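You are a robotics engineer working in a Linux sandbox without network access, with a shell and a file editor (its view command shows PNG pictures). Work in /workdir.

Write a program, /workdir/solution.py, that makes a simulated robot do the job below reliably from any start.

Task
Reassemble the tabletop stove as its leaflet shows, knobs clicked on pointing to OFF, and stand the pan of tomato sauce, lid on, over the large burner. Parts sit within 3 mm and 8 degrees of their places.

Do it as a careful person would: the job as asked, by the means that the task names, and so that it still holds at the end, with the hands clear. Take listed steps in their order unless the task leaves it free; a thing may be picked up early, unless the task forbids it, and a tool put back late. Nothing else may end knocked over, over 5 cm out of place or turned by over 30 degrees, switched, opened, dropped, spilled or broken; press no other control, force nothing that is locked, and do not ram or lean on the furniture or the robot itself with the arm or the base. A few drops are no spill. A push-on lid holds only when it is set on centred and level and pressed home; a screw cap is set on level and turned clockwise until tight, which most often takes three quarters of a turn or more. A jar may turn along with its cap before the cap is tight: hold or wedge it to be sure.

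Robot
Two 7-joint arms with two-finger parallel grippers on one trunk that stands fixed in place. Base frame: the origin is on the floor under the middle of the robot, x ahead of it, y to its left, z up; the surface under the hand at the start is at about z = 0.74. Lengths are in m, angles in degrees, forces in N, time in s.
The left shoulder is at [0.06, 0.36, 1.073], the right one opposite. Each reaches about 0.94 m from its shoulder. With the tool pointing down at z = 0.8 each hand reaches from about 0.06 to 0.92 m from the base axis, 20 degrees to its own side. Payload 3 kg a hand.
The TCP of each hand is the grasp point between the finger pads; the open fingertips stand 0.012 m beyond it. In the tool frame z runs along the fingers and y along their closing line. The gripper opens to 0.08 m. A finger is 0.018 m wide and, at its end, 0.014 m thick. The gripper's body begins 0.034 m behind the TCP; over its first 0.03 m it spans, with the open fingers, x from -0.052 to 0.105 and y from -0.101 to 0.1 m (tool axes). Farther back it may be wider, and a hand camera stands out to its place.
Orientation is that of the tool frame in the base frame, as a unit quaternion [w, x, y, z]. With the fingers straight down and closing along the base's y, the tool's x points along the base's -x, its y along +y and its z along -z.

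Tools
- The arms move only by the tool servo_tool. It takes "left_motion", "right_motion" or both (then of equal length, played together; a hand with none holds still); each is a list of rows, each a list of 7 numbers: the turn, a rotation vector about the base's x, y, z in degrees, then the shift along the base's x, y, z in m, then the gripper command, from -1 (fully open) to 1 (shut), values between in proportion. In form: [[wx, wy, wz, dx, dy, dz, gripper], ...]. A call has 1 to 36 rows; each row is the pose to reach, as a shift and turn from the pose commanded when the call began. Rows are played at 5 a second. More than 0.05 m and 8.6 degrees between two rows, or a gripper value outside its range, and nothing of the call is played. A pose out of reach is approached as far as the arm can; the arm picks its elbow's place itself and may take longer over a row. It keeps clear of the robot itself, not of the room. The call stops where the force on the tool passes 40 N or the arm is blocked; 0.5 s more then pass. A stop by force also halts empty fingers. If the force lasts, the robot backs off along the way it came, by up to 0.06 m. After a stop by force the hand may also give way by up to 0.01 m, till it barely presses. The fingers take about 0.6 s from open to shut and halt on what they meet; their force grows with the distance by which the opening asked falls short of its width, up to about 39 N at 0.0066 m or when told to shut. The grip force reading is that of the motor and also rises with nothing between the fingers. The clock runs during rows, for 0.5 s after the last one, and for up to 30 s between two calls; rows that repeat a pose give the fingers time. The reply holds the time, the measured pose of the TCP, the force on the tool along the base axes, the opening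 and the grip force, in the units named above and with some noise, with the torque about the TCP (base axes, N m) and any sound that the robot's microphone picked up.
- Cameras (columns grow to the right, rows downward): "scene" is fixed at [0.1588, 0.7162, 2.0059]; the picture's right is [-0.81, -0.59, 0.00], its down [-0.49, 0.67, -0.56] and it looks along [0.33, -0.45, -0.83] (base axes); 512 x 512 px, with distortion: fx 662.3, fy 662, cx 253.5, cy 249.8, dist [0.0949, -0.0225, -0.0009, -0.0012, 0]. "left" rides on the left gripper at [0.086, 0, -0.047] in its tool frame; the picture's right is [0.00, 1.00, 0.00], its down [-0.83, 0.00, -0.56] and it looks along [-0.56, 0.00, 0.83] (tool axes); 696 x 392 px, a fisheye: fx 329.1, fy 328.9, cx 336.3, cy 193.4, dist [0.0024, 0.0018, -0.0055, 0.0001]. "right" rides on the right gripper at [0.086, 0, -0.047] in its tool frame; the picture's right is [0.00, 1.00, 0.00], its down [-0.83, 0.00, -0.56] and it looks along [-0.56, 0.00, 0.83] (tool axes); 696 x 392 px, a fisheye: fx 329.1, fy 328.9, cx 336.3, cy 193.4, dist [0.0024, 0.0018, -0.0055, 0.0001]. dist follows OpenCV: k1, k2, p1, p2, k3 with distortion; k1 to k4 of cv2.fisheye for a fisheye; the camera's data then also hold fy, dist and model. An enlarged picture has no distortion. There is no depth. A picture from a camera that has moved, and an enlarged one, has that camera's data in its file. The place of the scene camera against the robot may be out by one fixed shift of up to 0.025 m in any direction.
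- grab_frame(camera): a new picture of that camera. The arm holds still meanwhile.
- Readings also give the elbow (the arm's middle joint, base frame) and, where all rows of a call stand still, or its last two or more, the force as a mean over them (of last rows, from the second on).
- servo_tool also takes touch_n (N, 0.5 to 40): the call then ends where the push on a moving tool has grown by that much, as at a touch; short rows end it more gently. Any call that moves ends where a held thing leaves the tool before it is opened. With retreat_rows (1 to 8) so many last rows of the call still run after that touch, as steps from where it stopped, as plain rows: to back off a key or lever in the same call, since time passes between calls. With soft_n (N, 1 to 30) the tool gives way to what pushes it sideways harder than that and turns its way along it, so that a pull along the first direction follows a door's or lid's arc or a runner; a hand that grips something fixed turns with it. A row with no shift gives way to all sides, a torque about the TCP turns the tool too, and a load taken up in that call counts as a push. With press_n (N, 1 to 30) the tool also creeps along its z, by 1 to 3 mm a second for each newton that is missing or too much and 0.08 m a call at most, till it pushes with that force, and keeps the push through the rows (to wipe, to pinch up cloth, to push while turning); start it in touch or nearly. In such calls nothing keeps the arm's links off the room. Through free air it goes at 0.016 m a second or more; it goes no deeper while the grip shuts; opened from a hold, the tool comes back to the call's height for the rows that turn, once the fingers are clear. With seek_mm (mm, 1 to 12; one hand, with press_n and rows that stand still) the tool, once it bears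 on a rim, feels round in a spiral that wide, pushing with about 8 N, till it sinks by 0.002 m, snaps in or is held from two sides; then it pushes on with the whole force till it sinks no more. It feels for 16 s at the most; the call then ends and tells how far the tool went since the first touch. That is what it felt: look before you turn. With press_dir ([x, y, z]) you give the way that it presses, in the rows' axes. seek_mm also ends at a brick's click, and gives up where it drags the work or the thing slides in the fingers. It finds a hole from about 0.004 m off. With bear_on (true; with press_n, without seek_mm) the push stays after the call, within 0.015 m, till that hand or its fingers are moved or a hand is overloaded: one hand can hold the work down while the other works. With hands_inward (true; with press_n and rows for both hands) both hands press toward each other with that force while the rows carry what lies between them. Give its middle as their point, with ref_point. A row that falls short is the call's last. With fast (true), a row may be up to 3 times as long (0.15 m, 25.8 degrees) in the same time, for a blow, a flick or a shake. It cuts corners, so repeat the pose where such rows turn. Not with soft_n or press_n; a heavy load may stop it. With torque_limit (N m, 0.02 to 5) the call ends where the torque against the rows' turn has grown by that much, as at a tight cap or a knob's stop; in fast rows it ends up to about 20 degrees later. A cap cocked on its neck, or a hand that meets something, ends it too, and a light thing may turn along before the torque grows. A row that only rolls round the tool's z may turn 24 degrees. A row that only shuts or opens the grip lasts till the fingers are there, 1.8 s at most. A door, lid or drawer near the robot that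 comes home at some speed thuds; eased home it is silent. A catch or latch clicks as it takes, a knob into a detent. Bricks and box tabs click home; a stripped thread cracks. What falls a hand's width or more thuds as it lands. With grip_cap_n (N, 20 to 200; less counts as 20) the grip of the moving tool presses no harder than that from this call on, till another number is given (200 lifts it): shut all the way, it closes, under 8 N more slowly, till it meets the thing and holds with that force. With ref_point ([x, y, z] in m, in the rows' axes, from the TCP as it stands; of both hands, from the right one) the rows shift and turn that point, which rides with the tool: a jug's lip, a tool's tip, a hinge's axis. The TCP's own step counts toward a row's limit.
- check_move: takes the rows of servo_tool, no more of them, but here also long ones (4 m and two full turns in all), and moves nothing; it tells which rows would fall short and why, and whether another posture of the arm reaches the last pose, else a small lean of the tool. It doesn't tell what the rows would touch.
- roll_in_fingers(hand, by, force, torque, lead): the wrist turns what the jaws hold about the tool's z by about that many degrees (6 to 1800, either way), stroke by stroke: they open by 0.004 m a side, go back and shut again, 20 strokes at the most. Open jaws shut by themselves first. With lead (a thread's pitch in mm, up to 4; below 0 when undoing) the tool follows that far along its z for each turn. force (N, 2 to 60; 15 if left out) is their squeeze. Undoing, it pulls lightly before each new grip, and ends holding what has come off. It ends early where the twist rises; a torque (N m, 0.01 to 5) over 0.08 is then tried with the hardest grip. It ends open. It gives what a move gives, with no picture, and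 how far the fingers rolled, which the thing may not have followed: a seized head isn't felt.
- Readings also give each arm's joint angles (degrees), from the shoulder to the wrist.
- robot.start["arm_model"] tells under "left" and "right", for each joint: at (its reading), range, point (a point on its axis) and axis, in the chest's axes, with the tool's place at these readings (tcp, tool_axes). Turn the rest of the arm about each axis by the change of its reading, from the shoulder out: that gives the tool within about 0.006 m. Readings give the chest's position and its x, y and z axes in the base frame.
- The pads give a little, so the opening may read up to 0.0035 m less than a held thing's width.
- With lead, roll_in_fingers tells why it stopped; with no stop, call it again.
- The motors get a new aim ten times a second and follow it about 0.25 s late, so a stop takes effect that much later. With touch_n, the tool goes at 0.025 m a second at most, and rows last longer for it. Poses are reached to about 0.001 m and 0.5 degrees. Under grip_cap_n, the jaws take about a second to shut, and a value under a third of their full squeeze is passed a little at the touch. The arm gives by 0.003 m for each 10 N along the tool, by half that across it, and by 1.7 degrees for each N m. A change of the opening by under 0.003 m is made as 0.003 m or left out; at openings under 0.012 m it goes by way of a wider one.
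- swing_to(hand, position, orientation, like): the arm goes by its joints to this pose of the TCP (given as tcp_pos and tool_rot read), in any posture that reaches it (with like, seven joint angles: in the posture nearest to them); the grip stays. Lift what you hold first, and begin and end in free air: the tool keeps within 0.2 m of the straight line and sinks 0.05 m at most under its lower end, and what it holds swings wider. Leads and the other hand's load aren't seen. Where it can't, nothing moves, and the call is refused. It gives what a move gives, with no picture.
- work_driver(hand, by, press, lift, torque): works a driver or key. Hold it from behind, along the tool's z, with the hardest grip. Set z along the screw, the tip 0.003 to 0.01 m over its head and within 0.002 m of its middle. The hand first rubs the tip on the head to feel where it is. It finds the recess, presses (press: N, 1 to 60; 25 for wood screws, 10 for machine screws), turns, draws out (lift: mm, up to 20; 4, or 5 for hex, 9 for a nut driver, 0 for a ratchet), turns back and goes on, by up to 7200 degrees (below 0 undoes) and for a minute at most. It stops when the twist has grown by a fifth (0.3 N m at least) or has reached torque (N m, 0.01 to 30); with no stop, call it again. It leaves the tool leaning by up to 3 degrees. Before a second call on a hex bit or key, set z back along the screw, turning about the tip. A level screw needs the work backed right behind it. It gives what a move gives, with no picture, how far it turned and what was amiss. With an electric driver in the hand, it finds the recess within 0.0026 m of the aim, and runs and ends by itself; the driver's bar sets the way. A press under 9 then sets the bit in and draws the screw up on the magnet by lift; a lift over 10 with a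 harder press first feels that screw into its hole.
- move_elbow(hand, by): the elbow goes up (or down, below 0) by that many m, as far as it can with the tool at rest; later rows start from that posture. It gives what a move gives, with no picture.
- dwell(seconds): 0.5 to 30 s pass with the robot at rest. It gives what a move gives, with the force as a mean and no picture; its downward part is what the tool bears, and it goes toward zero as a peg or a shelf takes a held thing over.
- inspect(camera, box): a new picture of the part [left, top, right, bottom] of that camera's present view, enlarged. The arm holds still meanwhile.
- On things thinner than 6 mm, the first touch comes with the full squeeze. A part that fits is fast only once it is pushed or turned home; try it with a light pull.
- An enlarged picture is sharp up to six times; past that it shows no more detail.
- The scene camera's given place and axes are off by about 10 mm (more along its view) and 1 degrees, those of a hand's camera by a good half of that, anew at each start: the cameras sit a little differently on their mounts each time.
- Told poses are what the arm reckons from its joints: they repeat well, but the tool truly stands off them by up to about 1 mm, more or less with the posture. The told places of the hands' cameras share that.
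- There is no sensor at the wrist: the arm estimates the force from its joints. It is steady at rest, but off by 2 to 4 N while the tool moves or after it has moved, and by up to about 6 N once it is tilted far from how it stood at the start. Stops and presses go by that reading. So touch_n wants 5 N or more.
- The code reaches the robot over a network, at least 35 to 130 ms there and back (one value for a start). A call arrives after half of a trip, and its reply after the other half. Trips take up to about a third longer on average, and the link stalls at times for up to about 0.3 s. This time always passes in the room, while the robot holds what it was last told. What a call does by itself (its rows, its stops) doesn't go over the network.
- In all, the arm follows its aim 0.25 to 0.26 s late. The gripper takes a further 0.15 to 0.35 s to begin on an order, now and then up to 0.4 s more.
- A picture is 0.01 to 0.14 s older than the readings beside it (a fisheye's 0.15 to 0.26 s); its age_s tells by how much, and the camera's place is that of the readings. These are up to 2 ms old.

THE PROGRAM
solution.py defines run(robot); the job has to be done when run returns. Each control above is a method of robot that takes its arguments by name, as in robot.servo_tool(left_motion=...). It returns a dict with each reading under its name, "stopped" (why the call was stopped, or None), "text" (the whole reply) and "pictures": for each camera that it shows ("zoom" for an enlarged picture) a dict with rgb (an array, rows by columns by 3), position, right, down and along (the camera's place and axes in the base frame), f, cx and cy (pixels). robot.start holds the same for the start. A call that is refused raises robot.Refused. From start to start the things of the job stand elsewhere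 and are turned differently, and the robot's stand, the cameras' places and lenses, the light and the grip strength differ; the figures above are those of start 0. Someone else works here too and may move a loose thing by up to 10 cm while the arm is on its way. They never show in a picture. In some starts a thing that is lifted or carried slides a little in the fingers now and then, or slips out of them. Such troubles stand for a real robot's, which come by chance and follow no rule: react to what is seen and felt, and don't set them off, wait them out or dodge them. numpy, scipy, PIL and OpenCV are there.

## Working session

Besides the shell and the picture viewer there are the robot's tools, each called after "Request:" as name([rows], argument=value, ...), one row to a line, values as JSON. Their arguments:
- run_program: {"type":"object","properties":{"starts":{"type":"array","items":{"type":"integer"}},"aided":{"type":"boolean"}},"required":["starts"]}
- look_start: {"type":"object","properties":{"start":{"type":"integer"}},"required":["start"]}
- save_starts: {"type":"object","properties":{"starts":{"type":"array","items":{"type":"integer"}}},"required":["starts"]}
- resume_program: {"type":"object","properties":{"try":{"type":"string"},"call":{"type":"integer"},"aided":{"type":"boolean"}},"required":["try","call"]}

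Start 0 reads:
time_s: 0.0
left_tcp_pos: [0.5087, 0.2887, 1.0499]
left_tool_rot: [0.001, 0.0, 1.0, 0.001]
left_contact_force: [0.0, 0.0, 0.0]
left_moment: [0.0, 0.0, 0.0]
left_finger_gap: 0.08
left_grip_force: 0.1
left_joint angles: [3.6, -14.7, 5.2, 138.1, 1.5, 56.5, 7.9]
left_elbow: [0.0589, 0.3521, 1.3999]
right_tcp_pos: [0.6324, -0.237, 1.0901]
right_tool_rot: [0.0, 0.0, 1.0, 0.0]
right_contact_force: [0.0, 0.0, 0.0]
right_moment: [0.0, 0.0, 0.0]
right_finger_gap: 0.08
right_grip_force: 0.0
right_joint angles: [7.4, 5.7, 4.9, 108.5, -0.5, 65.8, 12.5]
right_elbow: [0.171, -0.338, 1.379]
chest position: [-0.0001, -0.0002, 1.073]
chest axes: [[1.0, -0.0002, 0.0], [0.0002, 1.0, 0.0], [0.0, 0.0, 1.0]]
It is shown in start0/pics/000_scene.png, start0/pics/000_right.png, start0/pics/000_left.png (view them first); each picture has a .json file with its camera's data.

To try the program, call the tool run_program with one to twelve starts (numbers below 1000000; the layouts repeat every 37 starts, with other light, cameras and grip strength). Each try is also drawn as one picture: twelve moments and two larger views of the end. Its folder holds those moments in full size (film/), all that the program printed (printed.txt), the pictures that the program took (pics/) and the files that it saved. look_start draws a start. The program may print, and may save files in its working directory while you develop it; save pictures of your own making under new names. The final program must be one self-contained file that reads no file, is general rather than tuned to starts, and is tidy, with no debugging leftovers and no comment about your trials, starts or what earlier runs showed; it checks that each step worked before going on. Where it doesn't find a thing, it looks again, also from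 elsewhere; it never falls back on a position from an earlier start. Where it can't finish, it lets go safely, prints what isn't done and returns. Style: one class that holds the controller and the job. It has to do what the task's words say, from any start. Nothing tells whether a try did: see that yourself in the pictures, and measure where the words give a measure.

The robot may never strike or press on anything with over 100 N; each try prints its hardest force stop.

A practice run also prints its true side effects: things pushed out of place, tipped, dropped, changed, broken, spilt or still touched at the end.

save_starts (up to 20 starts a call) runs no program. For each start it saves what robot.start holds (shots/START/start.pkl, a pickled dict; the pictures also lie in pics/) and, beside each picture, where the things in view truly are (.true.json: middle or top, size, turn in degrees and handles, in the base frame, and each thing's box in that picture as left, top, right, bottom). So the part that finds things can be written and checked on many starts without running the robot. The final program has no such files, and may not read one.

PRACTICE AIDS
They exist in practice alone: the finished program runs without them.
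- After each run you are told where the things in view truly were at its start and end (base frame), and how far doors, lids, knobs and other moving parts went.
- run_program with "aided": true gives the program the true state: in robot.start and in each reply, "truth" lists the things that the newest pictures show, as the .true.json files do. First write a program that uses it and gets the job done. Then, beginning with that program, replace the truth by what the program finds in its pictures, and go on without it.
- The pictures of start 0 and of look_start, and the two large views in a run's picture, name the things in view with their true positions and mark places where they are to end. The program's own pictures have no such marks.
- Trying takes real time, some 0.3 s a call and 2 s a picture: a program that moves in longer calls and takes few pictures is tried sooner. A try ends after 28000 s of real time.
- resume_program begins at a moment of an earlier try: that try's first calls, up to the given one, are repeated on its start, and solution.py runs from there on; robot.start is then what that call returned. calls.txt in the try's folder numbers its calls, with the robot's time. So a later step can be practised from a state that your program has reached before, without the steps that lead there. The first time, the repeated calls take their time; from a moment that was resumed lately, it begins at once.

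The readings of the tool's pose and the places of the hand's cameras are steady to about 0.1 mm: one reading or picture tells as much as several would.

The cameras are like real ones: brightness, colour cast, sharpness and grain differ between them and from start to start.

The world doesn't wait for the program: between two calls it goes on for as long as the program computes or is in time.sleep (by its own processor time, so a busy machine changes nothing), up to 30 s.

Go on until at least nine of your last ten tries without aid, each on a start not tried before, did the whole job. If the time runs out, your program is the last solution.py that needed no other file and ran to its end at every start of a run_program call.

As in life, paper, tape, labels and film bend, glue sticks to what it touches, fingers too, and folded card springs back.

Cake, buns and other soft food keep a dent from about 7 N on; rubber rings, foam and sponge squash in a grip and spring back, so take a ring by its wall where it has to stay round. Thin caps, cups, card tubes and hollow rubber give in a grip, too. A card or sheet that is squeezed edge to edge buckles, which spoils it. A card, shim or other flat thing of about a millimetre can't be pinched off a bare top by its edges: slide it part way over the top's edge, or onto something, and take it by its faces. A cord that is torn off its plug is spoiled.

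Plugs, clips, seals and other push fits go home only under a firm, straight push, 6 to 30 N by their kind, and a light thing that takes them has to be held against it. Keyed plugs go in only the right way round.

```bash
cd /workdir; ls -laR . | head -50; cat start0/pics/*.json; nproc; python3 -c "import cv2, scipy, numpy; print(cv2.__version__, scipy.__version__, numpy.__version__)"; pip list 2>/dev/null
```

```text
.:
total 16
drwxr-xr-x  4 agent agent 4096 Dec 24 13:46 .
drwxr-xr-x 22 root  root  4096 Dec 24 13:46 ..
drwxr-xr-x  2 agent agent 4096 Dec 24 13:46 pics
drwxr-xr-x  3 agent agent 4096 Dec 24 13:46 start0

./pics:
total 8
drwxr-xr-x 2 agent agent 4096 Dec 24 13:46 .
drwxr-xr-x 4 agent agent 4096 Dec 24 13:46 ..

./start0:
total 12
drwxr-xr-x 3 agent agent 4096 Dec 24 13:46 .
drwxr-xr-x 4 agent agent 4096 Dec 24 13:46 ..
drwxr-xr-x 2 agent agent 4096 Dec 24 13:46 pics

./start0/pics:
total 1192
drwxr-xr-x 2 agent agent   4096 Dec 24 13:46 .
drwxr-xr-x 3 agent agent   4096 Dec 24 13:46 ..
-rw-r--r-- 1 agent agent    271 Jan  1  1970 000_left.json
-rw-r--r-- 1 agent agent 422759 Jan  1  1970 000_left.png
-rw-r--r-- 1 agent agent    272 Jan  1  1970 000_right.json
-rw-r--r-- 1 agent agent 382802 Jan  1  1970 000_right.png
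-rw-r--r-- 1 agent agent    279 Jan  1  1970 000_scene.json
-rw-r--r-- 1 agent agent 387225 Jan  1  1970 000_scene.png
{"position": [0.4224, 0.2877, 1.098], "right": [0.0015, 1.0, 0.0007], "down": [0.8257, -0.0016, 0.5641], "along": [0.5641, -0.0004, -0.8257], "f": 329.1, "cx": 336.3, "cy": 193.4, "fy": 328.9, "dist": [0.0024, 0.0018, -0.0055, 0.0001], "model": "fisheye", "age_s": 0.174}{"position": [0.5465, -0.2372, 1.1373], "right": [0.001, 1.0, -0.001], "down": [0.8266, -0.0004, 0.5628], "along": [0.5628, -0.0014, -0.8266], "f": 329.1, "cx": 336.3, "cy": 193.4, "fy": 328.9, "dist": [0.0024, 0.0018, -0.0055, 0.0001], "model": "fisheye", "age_s": 0.155}{"position": [0.1588, 0.7162, 2.0059], "right": [-0.8078, -0.5895, 0.0], "down": [-0.4874, 0.6679, -0.5625], "along": [0.3316, -0.4543, -0.8268], "f": 662.3, "cx": 253.5, "cy": 249.8, "fy": 662.0, "dist": [0.0949, -0.0225, -0.0009, -0.0012, 0], "model": "radial", "age_s": 0.102}2
4.12.0 1.16.1 2.3.5
```

View /workdir/start0/pics/000_scene.png

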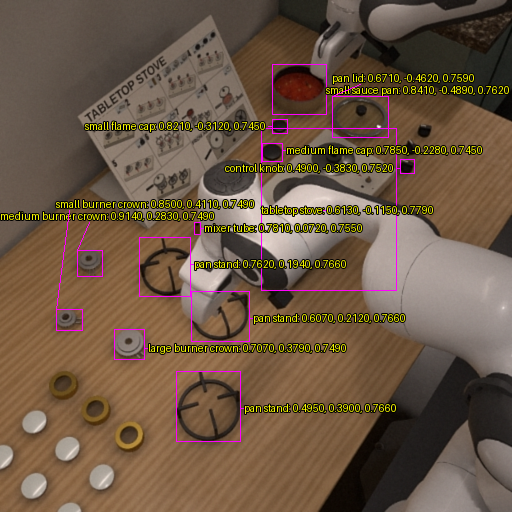

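View /workdir/start0/pics/000_left.png

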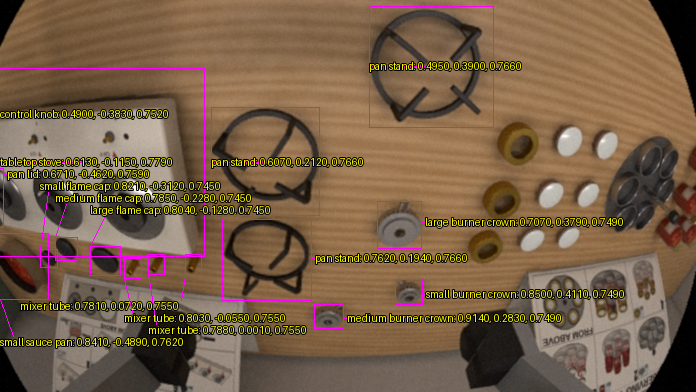

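View /workdir/start0/pics/000_right.png

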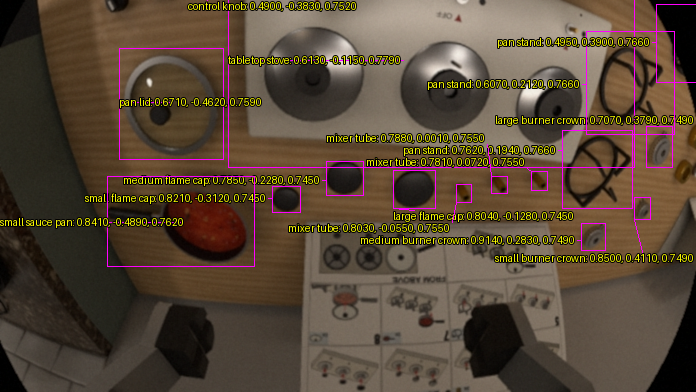

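Request:
save_starts(starts=[0,1,2,3,4,5,6,7,8,9,10,11,12,13,14,15,16,17,18,19])

```text
shots/0: start.pkl, pics/000_scene.true.json, pics/000_right.true.json, pics/000_left.true.json
shots/1: start.pkl, pics/000_scene.true.json, pics/000_right.true.json, pics/000_left.true.json
shots/2: start.pkl, pics/000_scene.true.json, pics/000_right.true.json, pics/000_left.true.json
shots/3: start.pkl, pics/000_scene.true.json, pics/000_right.true.json, pics/000_left.true.json
shots/4: start.pkl, pics/000_scene.true.json, pics/000_right.true.json, pics/000_left.true.json
shots/5: start.pkl, pics/000_scene.true.json, pics/000_right.true.json, pics/000_left.true.json
shots/6: start.pkl, pics/000_scene.true.json, pics/000_right.true.json, pics/000_left.true.json
shots/7: start.pkl, pics/000_scene.true.json, pics/000_right.true.json, pics/000_left.true.json
shots/8: start.pkl, pics/000_scene.true.json, pics/000_right.true.json, pics/000_left.true.json
shots/9: start.pkl, pics/000_scene.true.json, pics/000_right.true.json, pics/000_left.true.json
shots/10: start.pkl, pics/000_scene.true.json, pics/000_right.true.json, pics/000_left.true.json
shots/11: start.pkl, pics/000_scene.true.json, pics/000_right.true.json, pics/000_left.true.json
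shots/12: start.pkl, pics/000_scene.true.json, pics/000_right.true.json, pics/000_left.true.json
shots/13: start.pkl, pics/000_scene.true.json, pics/000_right.true.json, pics/000_left.true.json
shots/14: start.pkl, pics/000_scene.true.json, pics/000_right.true.json, pics/000_left.true.json
shots/15: start.pkl, pics/000_scene.true.json, pics/000_right.true.json, pics/000_left.true.json
shots/16: start.pkl, pics/000_scene.true.json, pics/000_right.true.json, pics/000_left.true.json
shots/17: start.pkl, pics/000_scene.true.json, pics/000_right.true.json, pics/000_left.true.json
shots/18: start.pkl, pics/000_scene.true.json, pics/000_right.true.json, pics/000_left.true.json
shots/19: start.pkl, pics/000_scene.true.json, pics/000_right.true.json, pics/000_left.true.json
```

Request:
save_starts(starts=[20,21,22,23,24,25,26,27,28,29,30,31,32,33,34,35,36])

```text
shots/20: start.pkl, pics/000_scene.true.json, pics/000_right.true.json, pics/000_left.true.json
shots/21: start.pkl, pics/000_scene.true.json, pics/000_right.true.json, pics/000_left.true.json
shots/22: start.pkl, pics/000_scene.true.json, pics/000_right.true.json, pics/000_left.true.json
shots/23: start.pkl, pics/000_scene.true.json, pics/000_right.true.json, pics/000_left.true.json
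shots/24: start.pkl, pics/000_scene.true.json, pics/000_right.true.json, pics/000_left.true.json
shots/25: start.pkl, pics/000_scene.true.json, pics/000_right.true.json, pics/000_left.true.json
shots/26: start.pkl, pics/000_scene.true.json, pics/000_right.true.json, pics/000_left.true.json
shots/27: start.pkl, pics/000_scene.true.json, pics/000_right.true.json, pics/000_left.true.json
shots/28: start.pkl, pics/000_scene.true.json, pics/000_right.true.json, pics/000_left.true.json
shots/29: start.pkl, pics/000_scene.true.json, pics/000_right.true.json, pics/000_left.true.json
shots/30: start.pkl, pics/000_scene.true.json, pics/000_right.true.json, pics/000_left.true.json
shots/31: start.pkl, pics/000_scene.true.json, pics/000_right.true.json, pics/000_left.true.json
shots/32: start.pkl, pics/000_scene.true.json, pics/000_right.true.json, pics/000_left.true.json
shots/33: start.pkl, pics/000_scene.true.json, pics/000_right.true.json, pics/000_left.true.json
shots/34: start.pkl, pics/000_scene.true.json, pics/000_right.true.json, pics/000_left.true.json
shots/35: start.pkl, pics/000_scene.true.json, pics/000_right.true.json, pics/000_left.true.json
shots/36: start.pkl, pics/000_scene.true.json, pics/000_right.true.json, pics/000_left.true.json
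```

```bash
cd /workdir; ls -R shots/0; cat shots/0/pics/000_scene.true.json; echo; cat shots/0/pics/000_right.true.json; python3 -c "
import pickle
d=pickle.load(open('shots/0/start.pkl','rb'))
for k,v in d.items():
    if k=='pictures':
        for c,p in v.items(): print(c,{a:(b.shape if hasattr(b,'shape') and b.ndim>1 else b) for a,b in p.items()})
    else: print(k,repr(v))
"
```

```text
shots/0:
pics
start.pkl

shots/0/pics:
000_left.json
000_left.png
000_left.true.json
000_right.json
000_right.png
000_right.true.json
000_scene.json
000_scene.png
000_scene.true.json
{"time_s": 0.0, "things": [{"name": "tabletop stove", "centre": [0.613, -0.115, 0.779], "size": [0.44, 0.21, 0.079], "yaw": -94.0, "tilt": 0, "foot_top_z": [0.74, 0.819], "box": [261, 128, 396, 290]}, {"name": "mixer tube", "centre": [0.781, 0.072, 0.755], "size": [0.014, 0.014, 0.03], "yaw": -96.0, "tilt": 0, "foot_top_z": [0.74, 0.77], "box": [194, 222, 200, 234]}, {"name": "large burner crown", "centre": [0.707, 0.379, 0.749], "size": [0.06, 0.069, 0.019], "yaw": -98.0, "tilt": 0, "foot_top_z": [0.74, 0.759], "box": [114, 329, 144, 359]}, {"name": "large flame cap", "centre": [0.804, -0.128, 0.745], "size": [0.06, 0.06, 0.01], "yaw": -94.0, "tilt": 0, "foot_top_z": [0.74, 0.75]}, {"name": "pan stand", "centre": [0.607, 0.212, 0.766], "size": [0.121, 0.121, 0.052], "yaw": -79.0, "tilt": 0, "foot_top_z": [0.74, 0.792], "box": [191, 291, 249, 341]}, {"name": "mixer tube", "centre": [0.803, -0.055, 0.755], "size": [0.014, 0.014, 0.03], "yaw": -60.0, "tilt": 0, "foot_top_z": [0.74, 0.77]}, {"name": "medium burner crown", "centre": [0.914, 0.283, 0.749], "size": [0.05, 0.059, 0.019], "yaw": -129.0, "tilt": 0, "foot_top_z": [0.74, 0.759], "box": [77, 250, 102, 276]}, {"name": "medium flame cap", "centre":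 [0.785, -0.228, 0.745], "size": [0.05, 0.05, 0.01], "yaw": -79.0, "tilt": 0, "foot_top_z": [0.74, 0.75], "box": [262, 143, 282, 161]}, {"name": "pan stand", "centre": [0.762, 0.194, 0.766], "size": [0.121, 0.121, 0.052], "yaw": -84.0, "tilt": 0, "foot_top_z": [0.74, 0.792], "box": [139, 237, 190, 296]}, {"name": "mixer tube", "centre": [0.788, 0.001, 0.755], "size": [0.014, 0.014, 0.03], "yaw": -116.0, "tilt": 0, "foot_top_z": [0.74, 0.77]}, {"name": "small burner crown", "centre": [0.85, 0.411, 0.749], "size": [0.04, 0.049, 0.019], "yaw": -57.0, "tilt": 0, "foot_top_z": [0.74, 0.759], "box": [56, 309, 82, 330]}, {"name": "small flame cap", "centre": [0.821, -0.312, 0.745], "size": [0.04, 0.04, 0.01], "yaw": -98.0, "tilt": 0, "foot_top_z": [0.74, 0.75], "box": [272, 119, 287, 133]}, {"name": "pan stand", "centre": [0.495, 0.39, 0.766], "size": [0.121, 0.121, 0.052], "yaw": -82.0, "tilt": 0, "foot_top_z": [0.74, 0.792], "box": [176, 371, 240, 441]}, {"name": "small sauce pan", "centre": [0.841, -0.489, 0.762], "size": [0.251, 0.142, 0.045], "yaw": -96.0, "tilt": 0, "foot_top_z": [0.74, 0.785], "box": [272, 64, 326, 114]}, {"name": "pan lid", "centre": [0.671, -0.462, 0.759], "size": [0.144, 0.144, 0.039], "yaw": -91.0, "tilt": 0, "foot_top_z": [0.74, 0.779], "box": [332, 96, 388, 137]}, {"name": "control knob", "centre": [0.49, -0.383, 0.752], "size": [0.032, 0.032, 0.025], "yaw": -80.0, "tilt": 0, "foot_top_z": [0.74, 0.765], "box": [400, 159, 414, 173]}]}
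{"time_s": 0.0, "things": [{"name": "tabletop stove", "centre": [0.613, -0.115, 0.779], "size": [0.44, 0.21, 0.079], "yaw": -94.0, "tilt": 0, "foot_top_z": [0.74, 0.819], "box": [228, -48, 634, 167]}, {"name": "mixer tube", "centre": [0.781, 0.072, 0.755], "size": [0.014, 0.014, 0.03], "yaw": -96.0, "tilt": 0, "foot_top_z": [0.74, 0.77], "box": [531, 171, 547, 190]}, {"name": "large burner crown", "centre": [0.707, 0.379, 0.749], "size": [0.06, 0.069, 0.019], "yaw": -98.0, "tilt": 0, "foot_top_z": [0.74, 0.759], "box": [646, 126, 672, 167]}, {"name": "large flame cap", "centre": [0.804, -0.128, 0.745], "size": [0.06, 0.06, 0.01], "yaw": -94.0, "tilt": 0, "foot_top_z": [0.74, 0.75], "box": [393, 170, 435, 208]}, {"name": "pan stand", "centre": [0.607, 0.212, 0.766], "size": [0.121, 0.121, 0.052], "yaw": -79.0, "tilt": 0, "foot_top_z": [0.74, 0.792], "box": [586, 31, 674, 134]}, {"name": "mixer tube", "centre": [0.803, -0.055, 0.755], "size": [0.014, 0.014, 0.03], "yaw": -60.0, "tilt": 0, "foot_top_z": [0.74, 0.77], "box": [456, 184, 471, 202]}, {"name": "medium burner crown", "centre": [0.914, 0.283, 0.749], "size": [0.05, 0.059, 0.019], "yaw": -129.0, "tilt": 0, "foot_top_z": [0.74, 0.759], "box": [581, 223, 605, 250]}, {"name": "medium flame cap", "centre": [0.785, -0.228, 0.745], "size": [0.05, 0.05, 0.01], "yaw": -79.0, "tilt": 0, "foot_top_z": [0.74, 0.75], "box": [326, 161, 363, 195]}, {"name": "pan stand", "centre": [0.762, 0.194, 0.766], "size": [0.121, 0.121, 0.052], "yaw": -84.0, "tilt": 0, "foot_top_z": [0.74, 0.792], "box": [562, 130, 632, 208]}, {"name": "mixer tube", "centre": [0.788, 0.001, 0.755], "size": [0.014, 0.014, 0.03], "yaw": -116.0, "tilt": 0, "foot_top_z": [0.74, 0.77], "box": [491, 176, 507, 193]}, {"name": "small burner crown", "centre": [0.85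, 0.411, 0.749], "size": [0.04, 0.049, 0.019], "yaw": -57.0, "tilt": 0, "foot_top_z": [0.74, 0.759], "box": [634, 197, 650, 219]}, {"name": "small flame cap", "centre": [0.821, -0.312, 0.745], "size": [0.04, 0.04, 0.01], "yaw": -98.0, "tilt": 0, "foot_top_z": [0.74, 0.75], "box": [272, 186, 300, 212]}, {"name": "pan stand", "centre": [0.495, 0.39, 0.766], "size": [0.121, 0.121, 0.052], "yaw": -82.0, "tilt": 0, "foot_top_z": [0.74, 0.792], "box": [656, 4, 696, 82]}, {"name": "small sauce pan", "centre": [0.841, -0.489, 0.762], "size": [0.251, 0.142, 0.045], "yaw": -96.0, "tilt": 0, "foot_top_z": [0.74, 0.785], "box": [107, 176, 254, 266]}, {"name": "pan lid", "centre": [0.671, -0.462, 0.759], "size": [0.144, 0.144, 0.039], "yaw": -91.0, "tilt": 0, "foot_top_z": [0.74, 0.779], "box": [119, 48, 223, 159]}, {"name": "control knob", "centre": [0.49, -0.383, 0.752], "size": [0.032, 0.032, 0.025], "yaw": -80.0, "tilt": 0, "foot_top_z": [0.74, 0.765], "box": [188, -58, 226, -23]}]}stopped None
text 'time_s: 0.0\nleft_tcp_pos: [0.5087, 0.2887, 1.0499]\nleft_tool_rot: [0.001, 0.0, 1.0, 0.001]\nleft_contact_force: [0.0, 0.0, 0.0]\nleft_moment: [0.0, 0.0, 0.0]\nleft_finger_gap: 0.08\nleft_grip_force: 0.1\nleft_joint angles: [3.6, -14.7, 5.2, 138.1, 1.5, 56.5, 7.9]\nleft_elbow: [0.0589, 0.3521, 1.3999]\nright_tcp_pos: [0.6324, -0.237, 1.0901]\nright_tool_rot: [0.0, 0.0, 1.0, 0.0]\nright_contact_force: [0.0, 0.0, 0.0]\nright_moment: [0.0, 0.0, 0.0]\nright_finger_gap: 0.08\nright_grip_force: 0.0\nright_joint angles: [7.4, 5.7, 4.9, 108.5, -0.5, 65.8, 12.5]\nright_elbow: [0.171, -0.338, 1.379]\nchest position: [-0.0001, -0.0002, 1.073]\nchest axes: [[1.0, -0.0002, 0.0], [0.0002, 1.0, 0.0], [0.0, 0.0, 1.0]]'
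time_s 0.0
left_tcp_pos [0.5087, 0.2887, 1.0499]
left_tool_rot [0.001, 0.0, 1.0, 0.001]
left_contact_force [0.0, 0.0, 0.0]
left_moment [0.0, 0.0, 0.0]
left_finger_gap 0.08
left_grip_force 0.1
left_joint angles [3.6, -14.7, 5.2, 138.1, 1.5, 56.5, 7.9]
left_elbow [0.0589, 0.3521, 1.3999]
right_tcp_pos [0.6324, -0.237, 1.0901]
right_tool_rot [0.0, 0.0, 1.0, 0.0]
right_contact_force [0.0, 0.0, 0.0]
right_moment [0.0, 0.0, 0.0]
right_finger_gap 0.08
right_grip_force 0.0
right_joint angles [7.4, 5.7, 4.9, 108.5, -0.5, 65.8, 12.5]
right_elbow [0.171, -0.338, 1.379]
chest position [-0.0001, -0.0002, 1.073]
chest axes [[1.0, -0.0002, 0.0], [0.0002, 1.0, 0.0], [0.0, 0.0, 1.0]]
scene {'position': array([0.1588, 0.7162, 2.0059]), 'right': array([-0.8078, -0.5895,  0.    ]), 'down': array([-0.4874,  0.6679, -0.5625]), 'along': array([ 0.3316, -0.4543, -0.8268]), 'f': 662.3, 'cx': 253.5, 'cy': 249.8, 'fy': 662.0, 'dist': array([ 0.0949, -0.0225, -0.0009, -0.0012,  0.    ]), 'model': 'radial', 'age_s': 0.102, 'rgb': (512, 512, 3)}
right {'position': array([ 0.5465, -0.2372,  1.1373]), 'right': array([ 0.001,  1.   , -0.001]), 'down': array([ 8.266e-01, -4.000e-04,  5.628e-01]), 'along': array([ 0.5628, -0.0014, -0.8266]), 'f': 329.1, 'cx': 336.3, 'cy': 193.4, 'fy': 328.9, 'dist': array([ 0.0024,  0.0018, -0.0055,  0.0001]), 'model': 'fisheye', 'age_s': 0.155, 'rgb': (392, 696, 3)}
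left {'position': array([0.4224, 0.2877, 1.098 ]), 'right': array([1.5e-03, 1.0e+00, 7.0e-04]), 'down': array([ 0.8257, -0.0016,  0.5641]), 'along': array([ 5.641e-01, -4.000e-04, -8.257e-01]), 'f': 329.1, 'cx': 336.3, 'cy': 193.4, 'fy': 328.9, 'dist': array([ 0.0024,  0.0018, -0.0055,  0.0001]), 'model': 'fisheye', 'age_s': 0.174, 'rgb': (392, 696, 3)}
arm_model {'left': {'at': [3.63, -14.67, 5.24, 138.06, 1.46, 56.47, 7.86], 'range': [[-164.0, 164.0], [-99.0, 99.0], [-164.0, 164.0], [6.0, 174.0], [-164.0, 164.0], [-33.0, 179.0], [-209.0, 119.0]], 'point': [[0.06, 0.36, 0.0], [0.06, 0.36, 0.0], [-0.0198, 0.3651, 0.3057], [0.059, 0.3525, 0.3265], [0.4211, 0.3005, 0.1837], [0.4211, 0.3005, 0.1837], [0.5085, 0.2886, 0.0768]], 'axis': [[0.0, 0.0, -1.0], [0.0632, 0.998, 0.0], [0.2527, -0.016, -0.9674], [0.1512, 0.9882, 0.0231], [-0.8267, 0.1136, 0.5511], [0.1373, 0.9905, 0.0019], [-0.0017, -0.0017, 1.0]], 'slides': [False, False, False, False, False, False, False], 'tcp': [0.5087, 0.2887, -0.0232], 'tool_axes': [[-1.0, 0.0006, -0.0017], [0.0006, 1.0, 0.0017], [0.0017, 0.0017, -1.0]]}, 'right': {'at': [7.45, 5.68, 4.86, 108.55, -0.51, 65.77, 12.49], 'range': [[-164.0, 164.0], [-99.0, 99.0], [-164.0, 164.0], [6.0, 174.0], [-164.0, 164.0], [-33.0, 179.0], [-209.0, 119.0]], 'point': [[0.06, -0.36, 0.0], [0.06, -0.36, 0.0], [0.091, -0.3559, 0.3144], [0.1712, -0.3384, 0.3063], [0.5463, -0.256, 0.2241], [0.5463, -0.256, 0.2241], [0.6323, -0.2369, 0.1171]], 'axis': [[0.0, 0.0, 1.0], [-0.1296, 0.9916, 0.0], [0.0982, 0.0128, 0.9951], [-0.2128, 0.9771, 0.0084], [0.8904, 0.1974, -0.4101], [-0.2163, 0.9763, 0.0003], [0.0002, 0.0003, -1.0]], 'slides': [False, False, False, False, False, False, False], 'tcp': [0.6323, -0.2369, 0.0171], 'tool_axes': [[-1.0, 0.0, -0.0002], [0.0, 1.0, 0.0003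], [0.0002, 0.0003, -1.0]]}}
```

```bash
cd /workdir; mkdir -p dev view; cat > dev/mont.py <<'E'
import sys,cv2,numpy as np
def mont(ims,cols,scale=1.0):
    ims=[cv2.resize(i,None,fx=scale,fy=scale,interpolation=cv2.INTER_AREA if scale<1 else cv2.INTER_CUBIC) if scale!=1 else i for i in ims]
    h=max(i.shape[0] for i in ims);w=max(i.shape[1] for i in ims)
    rows=(len(ims)+cols-1)//cols
    o=np.zeros((rows*h,cols*w,3),np.uint8)
    for k,i in enumerate(ims):
        r,c=divmod(k,cols); o[r*h:r*h+i.shape[0],c*w:c*w+i.shape[1]]=i
    return o
if __name__=='__main__':
    out,cols,scale=sys.argv[1],int(sys.argv[2]),float(sys.argv[3])
    ims=[]
    for f in sys.argv[4:]:
        i=cv2.imread(f); cv2.putText(i,f[-28:],(3,12),0,0.4,(0,255,255),1); ims.append(i)
    cv2.imwrite(out,mont(ims,cols,scale))
E
python3 dev/mont.py view/a.png 4 1 shots/{0,1,2,3,4,5,6,7,8,9,10,11}/pics/000_scene.png
python3 - <<'E'
import json,glob,pickle
for s in range(37):
    th={}
    for c in ['scene','left','right']:
        for t in json.load(open(f'/workdir/shots/{s}/pics/000_{c}.true.json'))['things']:
            th[(t['name'],tuple(t['centre']))]=t
    d=pickle.load(open(f'/workdir/shots/{s}/start.pkl','rb'))
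    print(s,d['left_tcp_pos'],d['right_tcp_pos'],d['chest position'],d['pictures']['scene']['position'],len(th))
    if s<6:
        for k,t in sorted(th.items()): print('   ',t['name'],t['centre'],t['size'],t['yaw'],t['tilt'],t['foot_top_z'], [k for k in t if k not in ('name','centre','size','yaw','tilt','foot_top_z','box')])
E
```

```text
0 [0.5087, 0.2887, 1.0499] [0.6324, -0.237, 1.0901] [-0.0001, -0.0002, 1.073] [0.1588 0.7162 2.0059] 16
    control knob [0.49, -0.383, 0.752] [0.032, 0.032, 0.025] -80.0 0 [0.74, 0.765] []
    large burner crown [0.707, 0.379, 0.749] [0.06, 0.069, 0.019] -98.0 0 [0.74, 0.759] []
    large flame cap [0.804, -0.128, 0.745] [0.06, 0.06, 0.01] -94.0 0 [0.74, 0.75] []
    medium burner crown [0.914, 0.283, 0.749] [0.05, 0.059, 0.019] -129.0 0 [0.74, 0.759] []
    medium flame cap [0.785, -0.228, 0.745] [0.05, 0.05, 0.01] -79.0 0 [0.74, 0.75] []
    mixer tube [0.781, 0.072, 0.755] [0.014, 0.014, 0.03] -96.0 0 [0.74, 0.77] []
    mixer tube [0.788, 0.001, 0.755] [0.014, 0.014, 0.03] -116.0 0 [0.74, 0.77] []
    mixer tube [0.803, -0.055, 0.755] [0.014, 0.014, 0.03] -60.0 0 [0.74, 0.77] []
    pan lid [0.671, -0.462, 0.759] [0.144, 0.144, 0.039] -91.0 0 [0.74, 0.779] []
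    pan stand [0.495, 0.39, 0.766] [0.121, 0.121, 0.052] -82.0 0 [0.74, 0.792] []
    pan stand [0.607, 0.212, 0.766] [0.121, 0.121, 0.052] -79.0 0 [0.74, 0.792] []
    pan stand [0.762, 0.194, 0.766] [0.121, 0.121, 0.052] -84.0 0 [0.74, 0.792] []
    small burner crown [0.85, 0.411, 0.749] [0.04, 0.049, 0.019] -57.0 0 [0.74, 0.759] []
    small flame cap [0.821, -0.312, 0.745] [0.04, 0.04, 0.01] -98.0 0 [0.74, 0.75] []
    small sauce pan [0.841, -0.489, 0.762] [0.251, 0.142, 0.045] -96.0 0 [0.74, 0.785] []
    tabletop stove [0.613, -0.115, 0.779] [0.44, 0.21, 0.079] -94.0 0 [0.74, 0.819] []
1 [0.5848, 0.1975, 1.0735] [0.6097, -0.1872, 1.0835] [-0.0001, 0.0, 1.073] [0.054  0.7527 1.2245] 16
    control knob [0.552, -0.39, 0.752] [0.032, 0.032, 0.025] -47.0 0 [0.74, 0.765] []
    large burner crown [0.714, 0.334, 0.749] [0.06, 0.069, 0.019] -74.0 0 [0.74, 0.759] []
    large flame cap [0.788, -0.137, 0.745] [0.06, 0.06, 0.01] -103.0 0 [0.74, 0.75] []
    medium burner crown [0.905, 0.33, 0.749] [0.05, 0.059, 0.019] -125.0 0 [0.74, 0.759] []
    medium flame cap [0.77, -0.238, 0.745] [0.05, 0.05, 0.01] -71.0 0 [0.74, 0.75] []
    mixer tube [0.737, 0.037, 0.755] [0.014, 0.014, 0.03] -78.0 0 [0.74, 0.77] []
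    mixer tube [0.782, 0.076, 0.755] [0.014, 0.014, 0.03] -111.0 0 [0.74, 0.77] []
    mixer tube [0.825, -0.066, 0.755] [0.014, 0.014, 0.03] -92.0 0 [0.74, 0.77] []
    pan lid [0.684, -0.444, 0.759] [0.144, 0.144, 0.039] -92.0 0 [0.74, 0.779] []
    pan stand [0.568, 0.349, 0.766] [0.121, 0.121, 0.052] -88.0 0 [0.74, 0.792] []
    pan stand [0.611, 0.186, 0.766] [0.121, 0.121, 0.052] -84.0 0 [0.74, 0.792] []
    pan stand [0.833, 0.191, 0.766] [0.121, 0.121, 0.052] -69.0 0 [0.74, 0.792] []
    small burner crown [0.739, 0.434, 0.749] [0.04, 0.049, 0.019] -54.0 0 [0.74, 0.759] []
    small flame cap [0.794, -0.308, 0.745] [0.04, 0.04, 0.01] -90.0 0 [0.74, 0.75] []
    small sauce pan [0.881, -0.492, 0.762] [0.251, 0.142, 0.045] -107.0 0 [0.74, 0.785] []
    tabletop stove [0.587, -0.126, 0.779] [0.44, 0.21, 0.079] -90.0 0 [0.74, 0.819] []
2 [0.5666, 0.3104, 1.0407] [0.5173, -0.1944, 1.0223] [0.0002, 0.0001, 1.073] [-0.0459  1.1236  1.2591] 16
    control knob [0.499, -0.381, 0.752] [0.032, 0.032, 0.025] -57.0 0 [0.74, 0.765] []
    large burner crown [0.662, 0.382, 0.749] [0.06, 0.069, 0.019] -80.0 0 [0.74, 0.759] []
    large flame cap [0.788, -0.114, 0.745] [0.06, 0.06, 0.01] -81.0 0 [0.74, 0.75] []
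    medium burner crown [0.878, 0.308, 0.749] [0.05, 0.059, 0.019] -128.0 0 [0.74, 0.759] []
    medium flame cap [0.811, -0.207, 0.745] [0.05, 0.05, 0.01] -112.0 0 [0.74, 0.75] []
    mixer tube [0.753, -0.002, 0.755] [0.014, 0.014, 0.03] -55.0 0 [0.74, 0.77] []
    mixer tube [0.795, 0.06, 0.755] [0.014, 0.014, 0.03] -57.0 0 [0.74, 0.77] []
    mixer tube [0.835, 0.016, 0.755] [0.014, 0.014, 0.03] -121.0 0 [0.74, 0.77] []
    pan lid [0.681, -0.485, 0.759] [0.144, 0.144, 0.039] -83.0 0 [0.74, 0.779] []
    pan stand [0.542, 0.388, 0.766] [0.121, 0.121, 0.052] -94.0 0 [0.74, 0.792] []
    pan stand [0.604, 0.217, 0.766] [0.121, 0.121, 0.052] -97.0 0 [0.74, 0.792] []
    pan stand [0.83, 0.184, 0.766] [0.121, 0.121, 0.052] -83.0 0 [0.74, 0.792] []
    small burner crown [0.82, 0.434, 0.749] [0.04, 0.049, 0.019] -52.0 0 [0.74, 0.759] []
    small flame cap [0.755, -0.294, 0.745] [0.04, 0.04, 0.01] -106.0 0 [0.74, 0.75] []
    small sauce pan [0.894, -0.491, 0.762] [0.251, 0.142, 0.045] -114.0 0 [0.74, 0.785] []
    tabletop stove [0.59, -0.111, 0.779] [0.44, 0.21, 0.079] -94.0 0 [0.74, 0.819] []
3 [0.5927, 0.2459, 1.0388] [0.5435, -0.1424, 1.029] [-0.0, -0.0, 1.073] [ 0.3162 -0.3131  1.9001] 16
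    control knob [0.445, -0.356, 0.752] [0.032, 0.032, 0.025] -43.0 0 [0.74, 0.765] []
    large burner crown [0.726, 0.343, 0.749] [0.06, 0.069, 0.019] -70.0 0 [0.74, 0.759] []
    large flame cap [0.818, -0.115, 0.745] [0.06, 0.06, 0.01] -82.0 0 [0.74, 0.75] []
    medium burner crown [0.896, 0.299, 0.749] [0.05, 0.059, 0.019] -108.0 0 [0.74, 0.759] []
    medium flame cap [0.826, -0.199, 0.745] [0.05, 0.05, 0.01] -98.0 0 [0.74, 0.75] []
    mixer tube [0.806, -0.019, 0.755] [0.014, 0.014, 0.03] -63.0 0 [0.74, 0.77] []
    mixer tube [0.814, 0.04, 0.755] [0.014, 0.014, 0.03] -88.0 0 [0.74, 0.77] []
    mixer tube [0.815, 0.105, 0.755] [0.014, 0.014, 0.03] -108.0 0 [0.74, 0.77] []
    pan lid [0.673, -0.45, 0.759] [0.144, 0.144, 0.039] -92.0 0 [0.74, 0.779] []
    pan stand [0.575, 0.208, 0.766] [0.121, 0.121, 0.052] -84.0 0 [0.74, 0.792] []
    pan stand [0.58, 0.381, 0.766] [0.121, 0.121, 0.052] -58.0 0 [0.74, 0.792] []
    pan stand [0.744, 0.227, 0.766] [0.121, 0.121, 0.052] -90.0 0 [0.74, 0.792] []
    small burner crown [0.868, 0.415, 0.749] [0.04, 0.049, 0.019] -40.0 0 [0.74, 0.759] []
    small flame cap [0.782, -0.312, 0.745] [0.04, 0.04, 0.01] -86.0 0 [0.74, 0.75] []
    small sauce pan [0.825, -0.511, 0.762] [0.251, 0.142, 0.045] -91.0 0 [0.74, 0.785] []
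    tabletop stove [0.624, -0.117, 0.779] [0.44, 0.21, 0.079] -86.0 0 [0.74, 0.819] []
4 [0.4949, 0.1759, 1.0237] [0.5113, -0.2174, 1.0806] [-0.0001, 0.0002, 1.0729] [-0.179  -1.0356  1.6068] 16
    control knob [0.497, -0.381, 0.752] [0.032, 0.032, 0.025] -65.0 0 [0.74, 0.765] []
    large burner crown [0.726, 0.343, 0.749] [0.06, 0.069, 0.019] -70.0 0 [0.74, 0.759] []
    large flame cap [0.818, -0.077, 0.745] [0.06, 0.06, 0.01] -98.0 0 [0.74, 0.75] []
    medium burner crown [0.857, 0.343, 0.749] [0.05, 0.059, 0.019] -111.0 0 [0.74, 0.759] []
    medium flame cap [0.832, -0.192, 0.745] [0.05, 0.05, 0.01] -87.0 0 [0.74, 0.75] []
    mixer tube [0.748, 0.105, 0.755] [0.014, 0.014, 0.03] -114.0 0 [0.74, 0.77] []
    mixer tube [0.751, -0.023, 0.755] [0.014, 0.014, 0.03] -124.0 0 [0.74, 0.77] []
    mixer tube [0.778, 0.055, 0.755] [0.014, 0.014, 0.03] -84.0 0 [0.74, 0.77] []
    pan lid [0.68, -0.469, 0.759] [0.144, 0.144, 0.039] -83.0 0 [0.74, 0.779] []
    pan stand [0.556, 0.216, 0.766] [0.121, 0.121, 0.052] -88.0 0 [0.74, 0.792] []
    pan stand [0.583, 0.385, 0.766] [0.121, 0.121, 0.052] -109.0 0 [0.74, 0.792] []
    pan stand [0.785, 0.207, 0.766] [0.121, 0.121, 0.052] -87.0 0 [0.74, 0.792] []
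    small burner crown [0.715, 0.446, 0.749] [0.04, 0.049, 0.019] -34.0 0 [0.74, 0.759] []
    small flame cap [0.801, -0.267, 0.745] [0.04, 0.04, 0.01] -127.0 0 [0.74, 0.75] []
    small sauce pan [0.884, -0.512, 0.762] [0.251, 0.142, 0.045] -90.0 0 [0.74, 0.785] []
    tabletop stove [0.587, -0.103, 0.779] [0.44, 0.21, 0.079] -97.0 0 [0.74, 0.819] []
5 [0.6179, 0.2513, 1.011] [0.5573, -0.1918, 1.0408] [0.0001, -0.0004, 1.0731] [ 0.328  -1.0584  1.241 ] 16
    control knob [0.566, -0.37, 0.752] [0.032, 0.032, 0.025] -60.0 0 [0.74, 0.765] []
    large burner crown [0.687, 0.384, 0.749] [0.06, 0.069, 0.019] -69.0 0 [0.74, 0.759] []
    large flame cap [0.803, -0.145, 0.745] [0.06, 0.06, 0.01] -100.0 0 [0.74, 0.75] []
    medium burner crown [0.867, 0.25, 0.749] [0.05, 0.059, 0.019] -151.0 0 [0.74, 0.759] []
    medium flame cap [0.801, -0.239, 0.745] [0.05, 0.05, 0.01] -74.0 0 [0.74, 0.75] []
    mixer tube [0.768, 0.078, 0.755] [0.014, 0.014, 0.03] -106.0 0 [0.74, 0.77] []
    mixer tube [0.782, -0.049, 0.755] [0.014, 0.014, 0.03] -115.0 0 [0.74, 0.77] []
    mixer tube [0.835, -0.021, 0.755] [0.014, 0.014, 0.03] -115.0 0 [0.74, 0.77] []
    pan lid [0.684, -0.446, 0.759] [0.144, 0.144, 0.039] -83.0 0 [0.74, 0.779] []
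    pan stand [0.542, 0.383, 0.766] [0.121, 0.121, 0.052] -67.0 0 [0.74, 0.792] []
    pan stand [0.571, 0.22, 0.766] [0.121, 0.121, 0.052] -94.0 0 [0.74, 0.792] []
    pan stand [0.733, 0.217, 0.766] [0.121, 0.121, 0.052] -91.0 0 [0.74, 0.792] []
    small burner crown [0.811, 0.449, 0.749] [0.04, 0.049, 0.019] -24.0 0 [0.74, 0.759] []
    small flame cap [0.792, -0.313, 0.745] [0.04, 0.04, 0.01] -84.0 0 [0.74, 0.75] []
    small sauce pan [0.877, -0.489, 0.762] [0.251, 0.142, 0.045] -102.0 0 [0.74, 0.785] []
    tabletop stove [0.627, -0.101, 0.779] [0.44, 0.21, 0.079] -93.0 0 [0.74, 0.819] []
6 [0.4909, 0.2762, 1.0916] [0.5024, -0.1535, 1.0403] [0.0001, 0.0, 1.0729] [ 0.3174 -0.045   1.9401] 16
7 [0.6073, 0.3206, 1.0602] [0.6401, -0.2641, 1.0923] [0.0001, -0.0001, 1.073] [ 0.1167 -1.1354  1.7213] 16
8 [0.537, 0.2714, 1.0602] [0.5858, -0.2327, 1.1031] [0.0001, -0.0001, 1.0731] [ 0.2203 -0.499   2.2248] 16
9 [0.4923, 0.1901, 1.0904] [0.538, -0.158, 1.0227] [-0.0, -0.0, 1.0729] [0.1853 0.2405 2.2568] 16
10 [0.6275, 0.291, 1.001] [0.5322, -0.1856, 1.0114] [-0.0001, 0.0, 1.0731] [ 0.2469 -1.1929  1.749 ] 16
11 [0.5719, 0.253, 1.0702] [0.4806, -0.2251, 1.0101] [-0.0002, -0.0001, 1.0729] [ 0.3668 -0.1624  1.9523] 16
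12 [0.4825, 0.2473, 1.0758] [0.614, -0.1604, 1.0564] [-0.0001, -0.0, 1.0729] [0.0421 0.498  2.1039] 16
13 [0.5546, 0.2472, 1.1092] [0.4994, -0.1871, 1.0113] [-0.0001, -0.0002, 1.073] [ 0.3323 -0.2777  1.9506] 16
14 [0.5613, 0.2179, 1.0696] [0.5005, -0.2413, 1.0034] [0.0, -0.0001, 1.0732] [ 0.0731 -0.7751  2.0105] 16
15 [0.5888, 0.2918, 1.0495] [0.6342, -0.2664, 1.0259] [0.0001, -0.0001, 1.073] [ 0.1954 -0.9192  1.4634] 16
16 [0.5684, 0.2165, 1.0487] [0.5772, -0.186, 1.1096] [0.0001, 0.0001, 1.073] [0.1711 0.8268 1.2552] 16
17 [0.4772, 0.2457, 1.053] [0.5029, -0.2032, 1.0923] [-0.0001, 0.0001, 1.0731] [0.1214 0.1406 2.2495] 16
18 [0.559, 0.2556, 1.018] [0.6191, -0.1659, 1.0637] [-0.0002, 0.0002, 1.0731] [ 0.2059 -1.146   1.7676] 16
19 [0.4961, 0.2527, 1.0117] [0.6009, -0.1867, 1.0235] [0.0003, -0.0001, 1.073] [0.3528 0.0233 1.9901] 16
20 [0.4872, 0.2122, 1.0347] [0.6223, -0.2879, 1.0743] [-0.0001, 0.0, 1.073] [0.3138 0.1638 1.9208] 16
21 [0.6118, 0.246, 1.0618] [0.6145, -0.1981, 1.0089] [0.0002, 0.0001, 1.073] [ 0.0791 -1.191   1.6748] 16
22 [0.5944, 0.3258, 1.0931] [0.5701, -0.2291, 1.0172] [0.0002, -0.0, 1.0731] [0.3191 0.0206 1.9629] 16
23 [0.5156, 0.1907, 1.0519] [0.5131, -0.2096, 1.0474] [0.0002, 0.0001, 1.0731] [0.0889 0.0618 2.2411] 16
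24 [0.5457, 0.2342, 1.0153] [0.49, -0.2352, 1.1046] [-0.0001, -0.0001, 1.0732] [0.2464 0.4616 1.7978] 16
25 [0.5779, 0.3296, 1.0203] [0.5776, -0.2122, 1.0949] [-0.0001, -0.0001, 1.0729] [ 0.2222 -1.0005  1.895 ] 16
26 [0.616, 0.2195, 1.0879] [0.489, -0.1628, 1.0249] [0.0001, -0.0002, 1.0728] [ 0.3713 -0.021   1.9477] 16
27 [0.4846, 0.1953, 1.0941] [0.6628, -0.1935, 1.0413] [0.0, 0.0001, 1.073] [ 0.2497 -1.2112  1.6169] 16
28 [0.5179, 0.3097, 1.0742] [0.6025, -0.1776, 1.018] [-0.0001, 0.0001, 1.0731] [0.2139 0.6512 2.0788] 16
29 [0.5267, 0.3015, 1.0237] [0.5807, -0.2081, 1.0802] [-0.0001, -0.0001, 1.0731] [ 0.1029 -1.1496  1.6731] 16
30 [0.5365, 0.2444, 1.0711] [0.6361, -0.1643, 1.0608] [0.0002, 0.0002, 1.0729] [ 0.0536 -1.0206  1.8364] 16
31 [0.5721, 0.2297, 1.078] [0.5694, -0.2277, 1.0122] [-0.0001, 0.0, 1.073] [0.3451 0.9378 1.1662] 16
32 [0.5865, 0.2348, 1.0803] [0.4838, -0.2489, 1.001] [0.0, -0.0001, 1.073] [ 0.1845 -0.3596  2.2667] 16
33 [0.4483, 0.2636, 1.0496] [0.638, -0.1775, 1.0104] [0.0001, -0.0, 1.0731] [ 0.1133 -1.2095  1.5993] 16
34 [0.4983, 0.2346, 1.0896] [0.6091, -0.3118, 1.0053] [-0.0001, -0.0001, 1.0731] [ 0.273  -1.0768  1.1152] 16
35 [0.5412, 0.2096, 1.1036] [0.5897, -0.2787, 1.0332] [0.0, 0.0002, 1.073] [ 0.1889 -1.3347  1.4165] 16
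36 [0.6192, 0.2681, 1.0072] [0.5041, -0.1385, 1.0843] [-0.0001, 0.0001, 1.073] [ 0.3816 -0.8868  1.6436] 16
```

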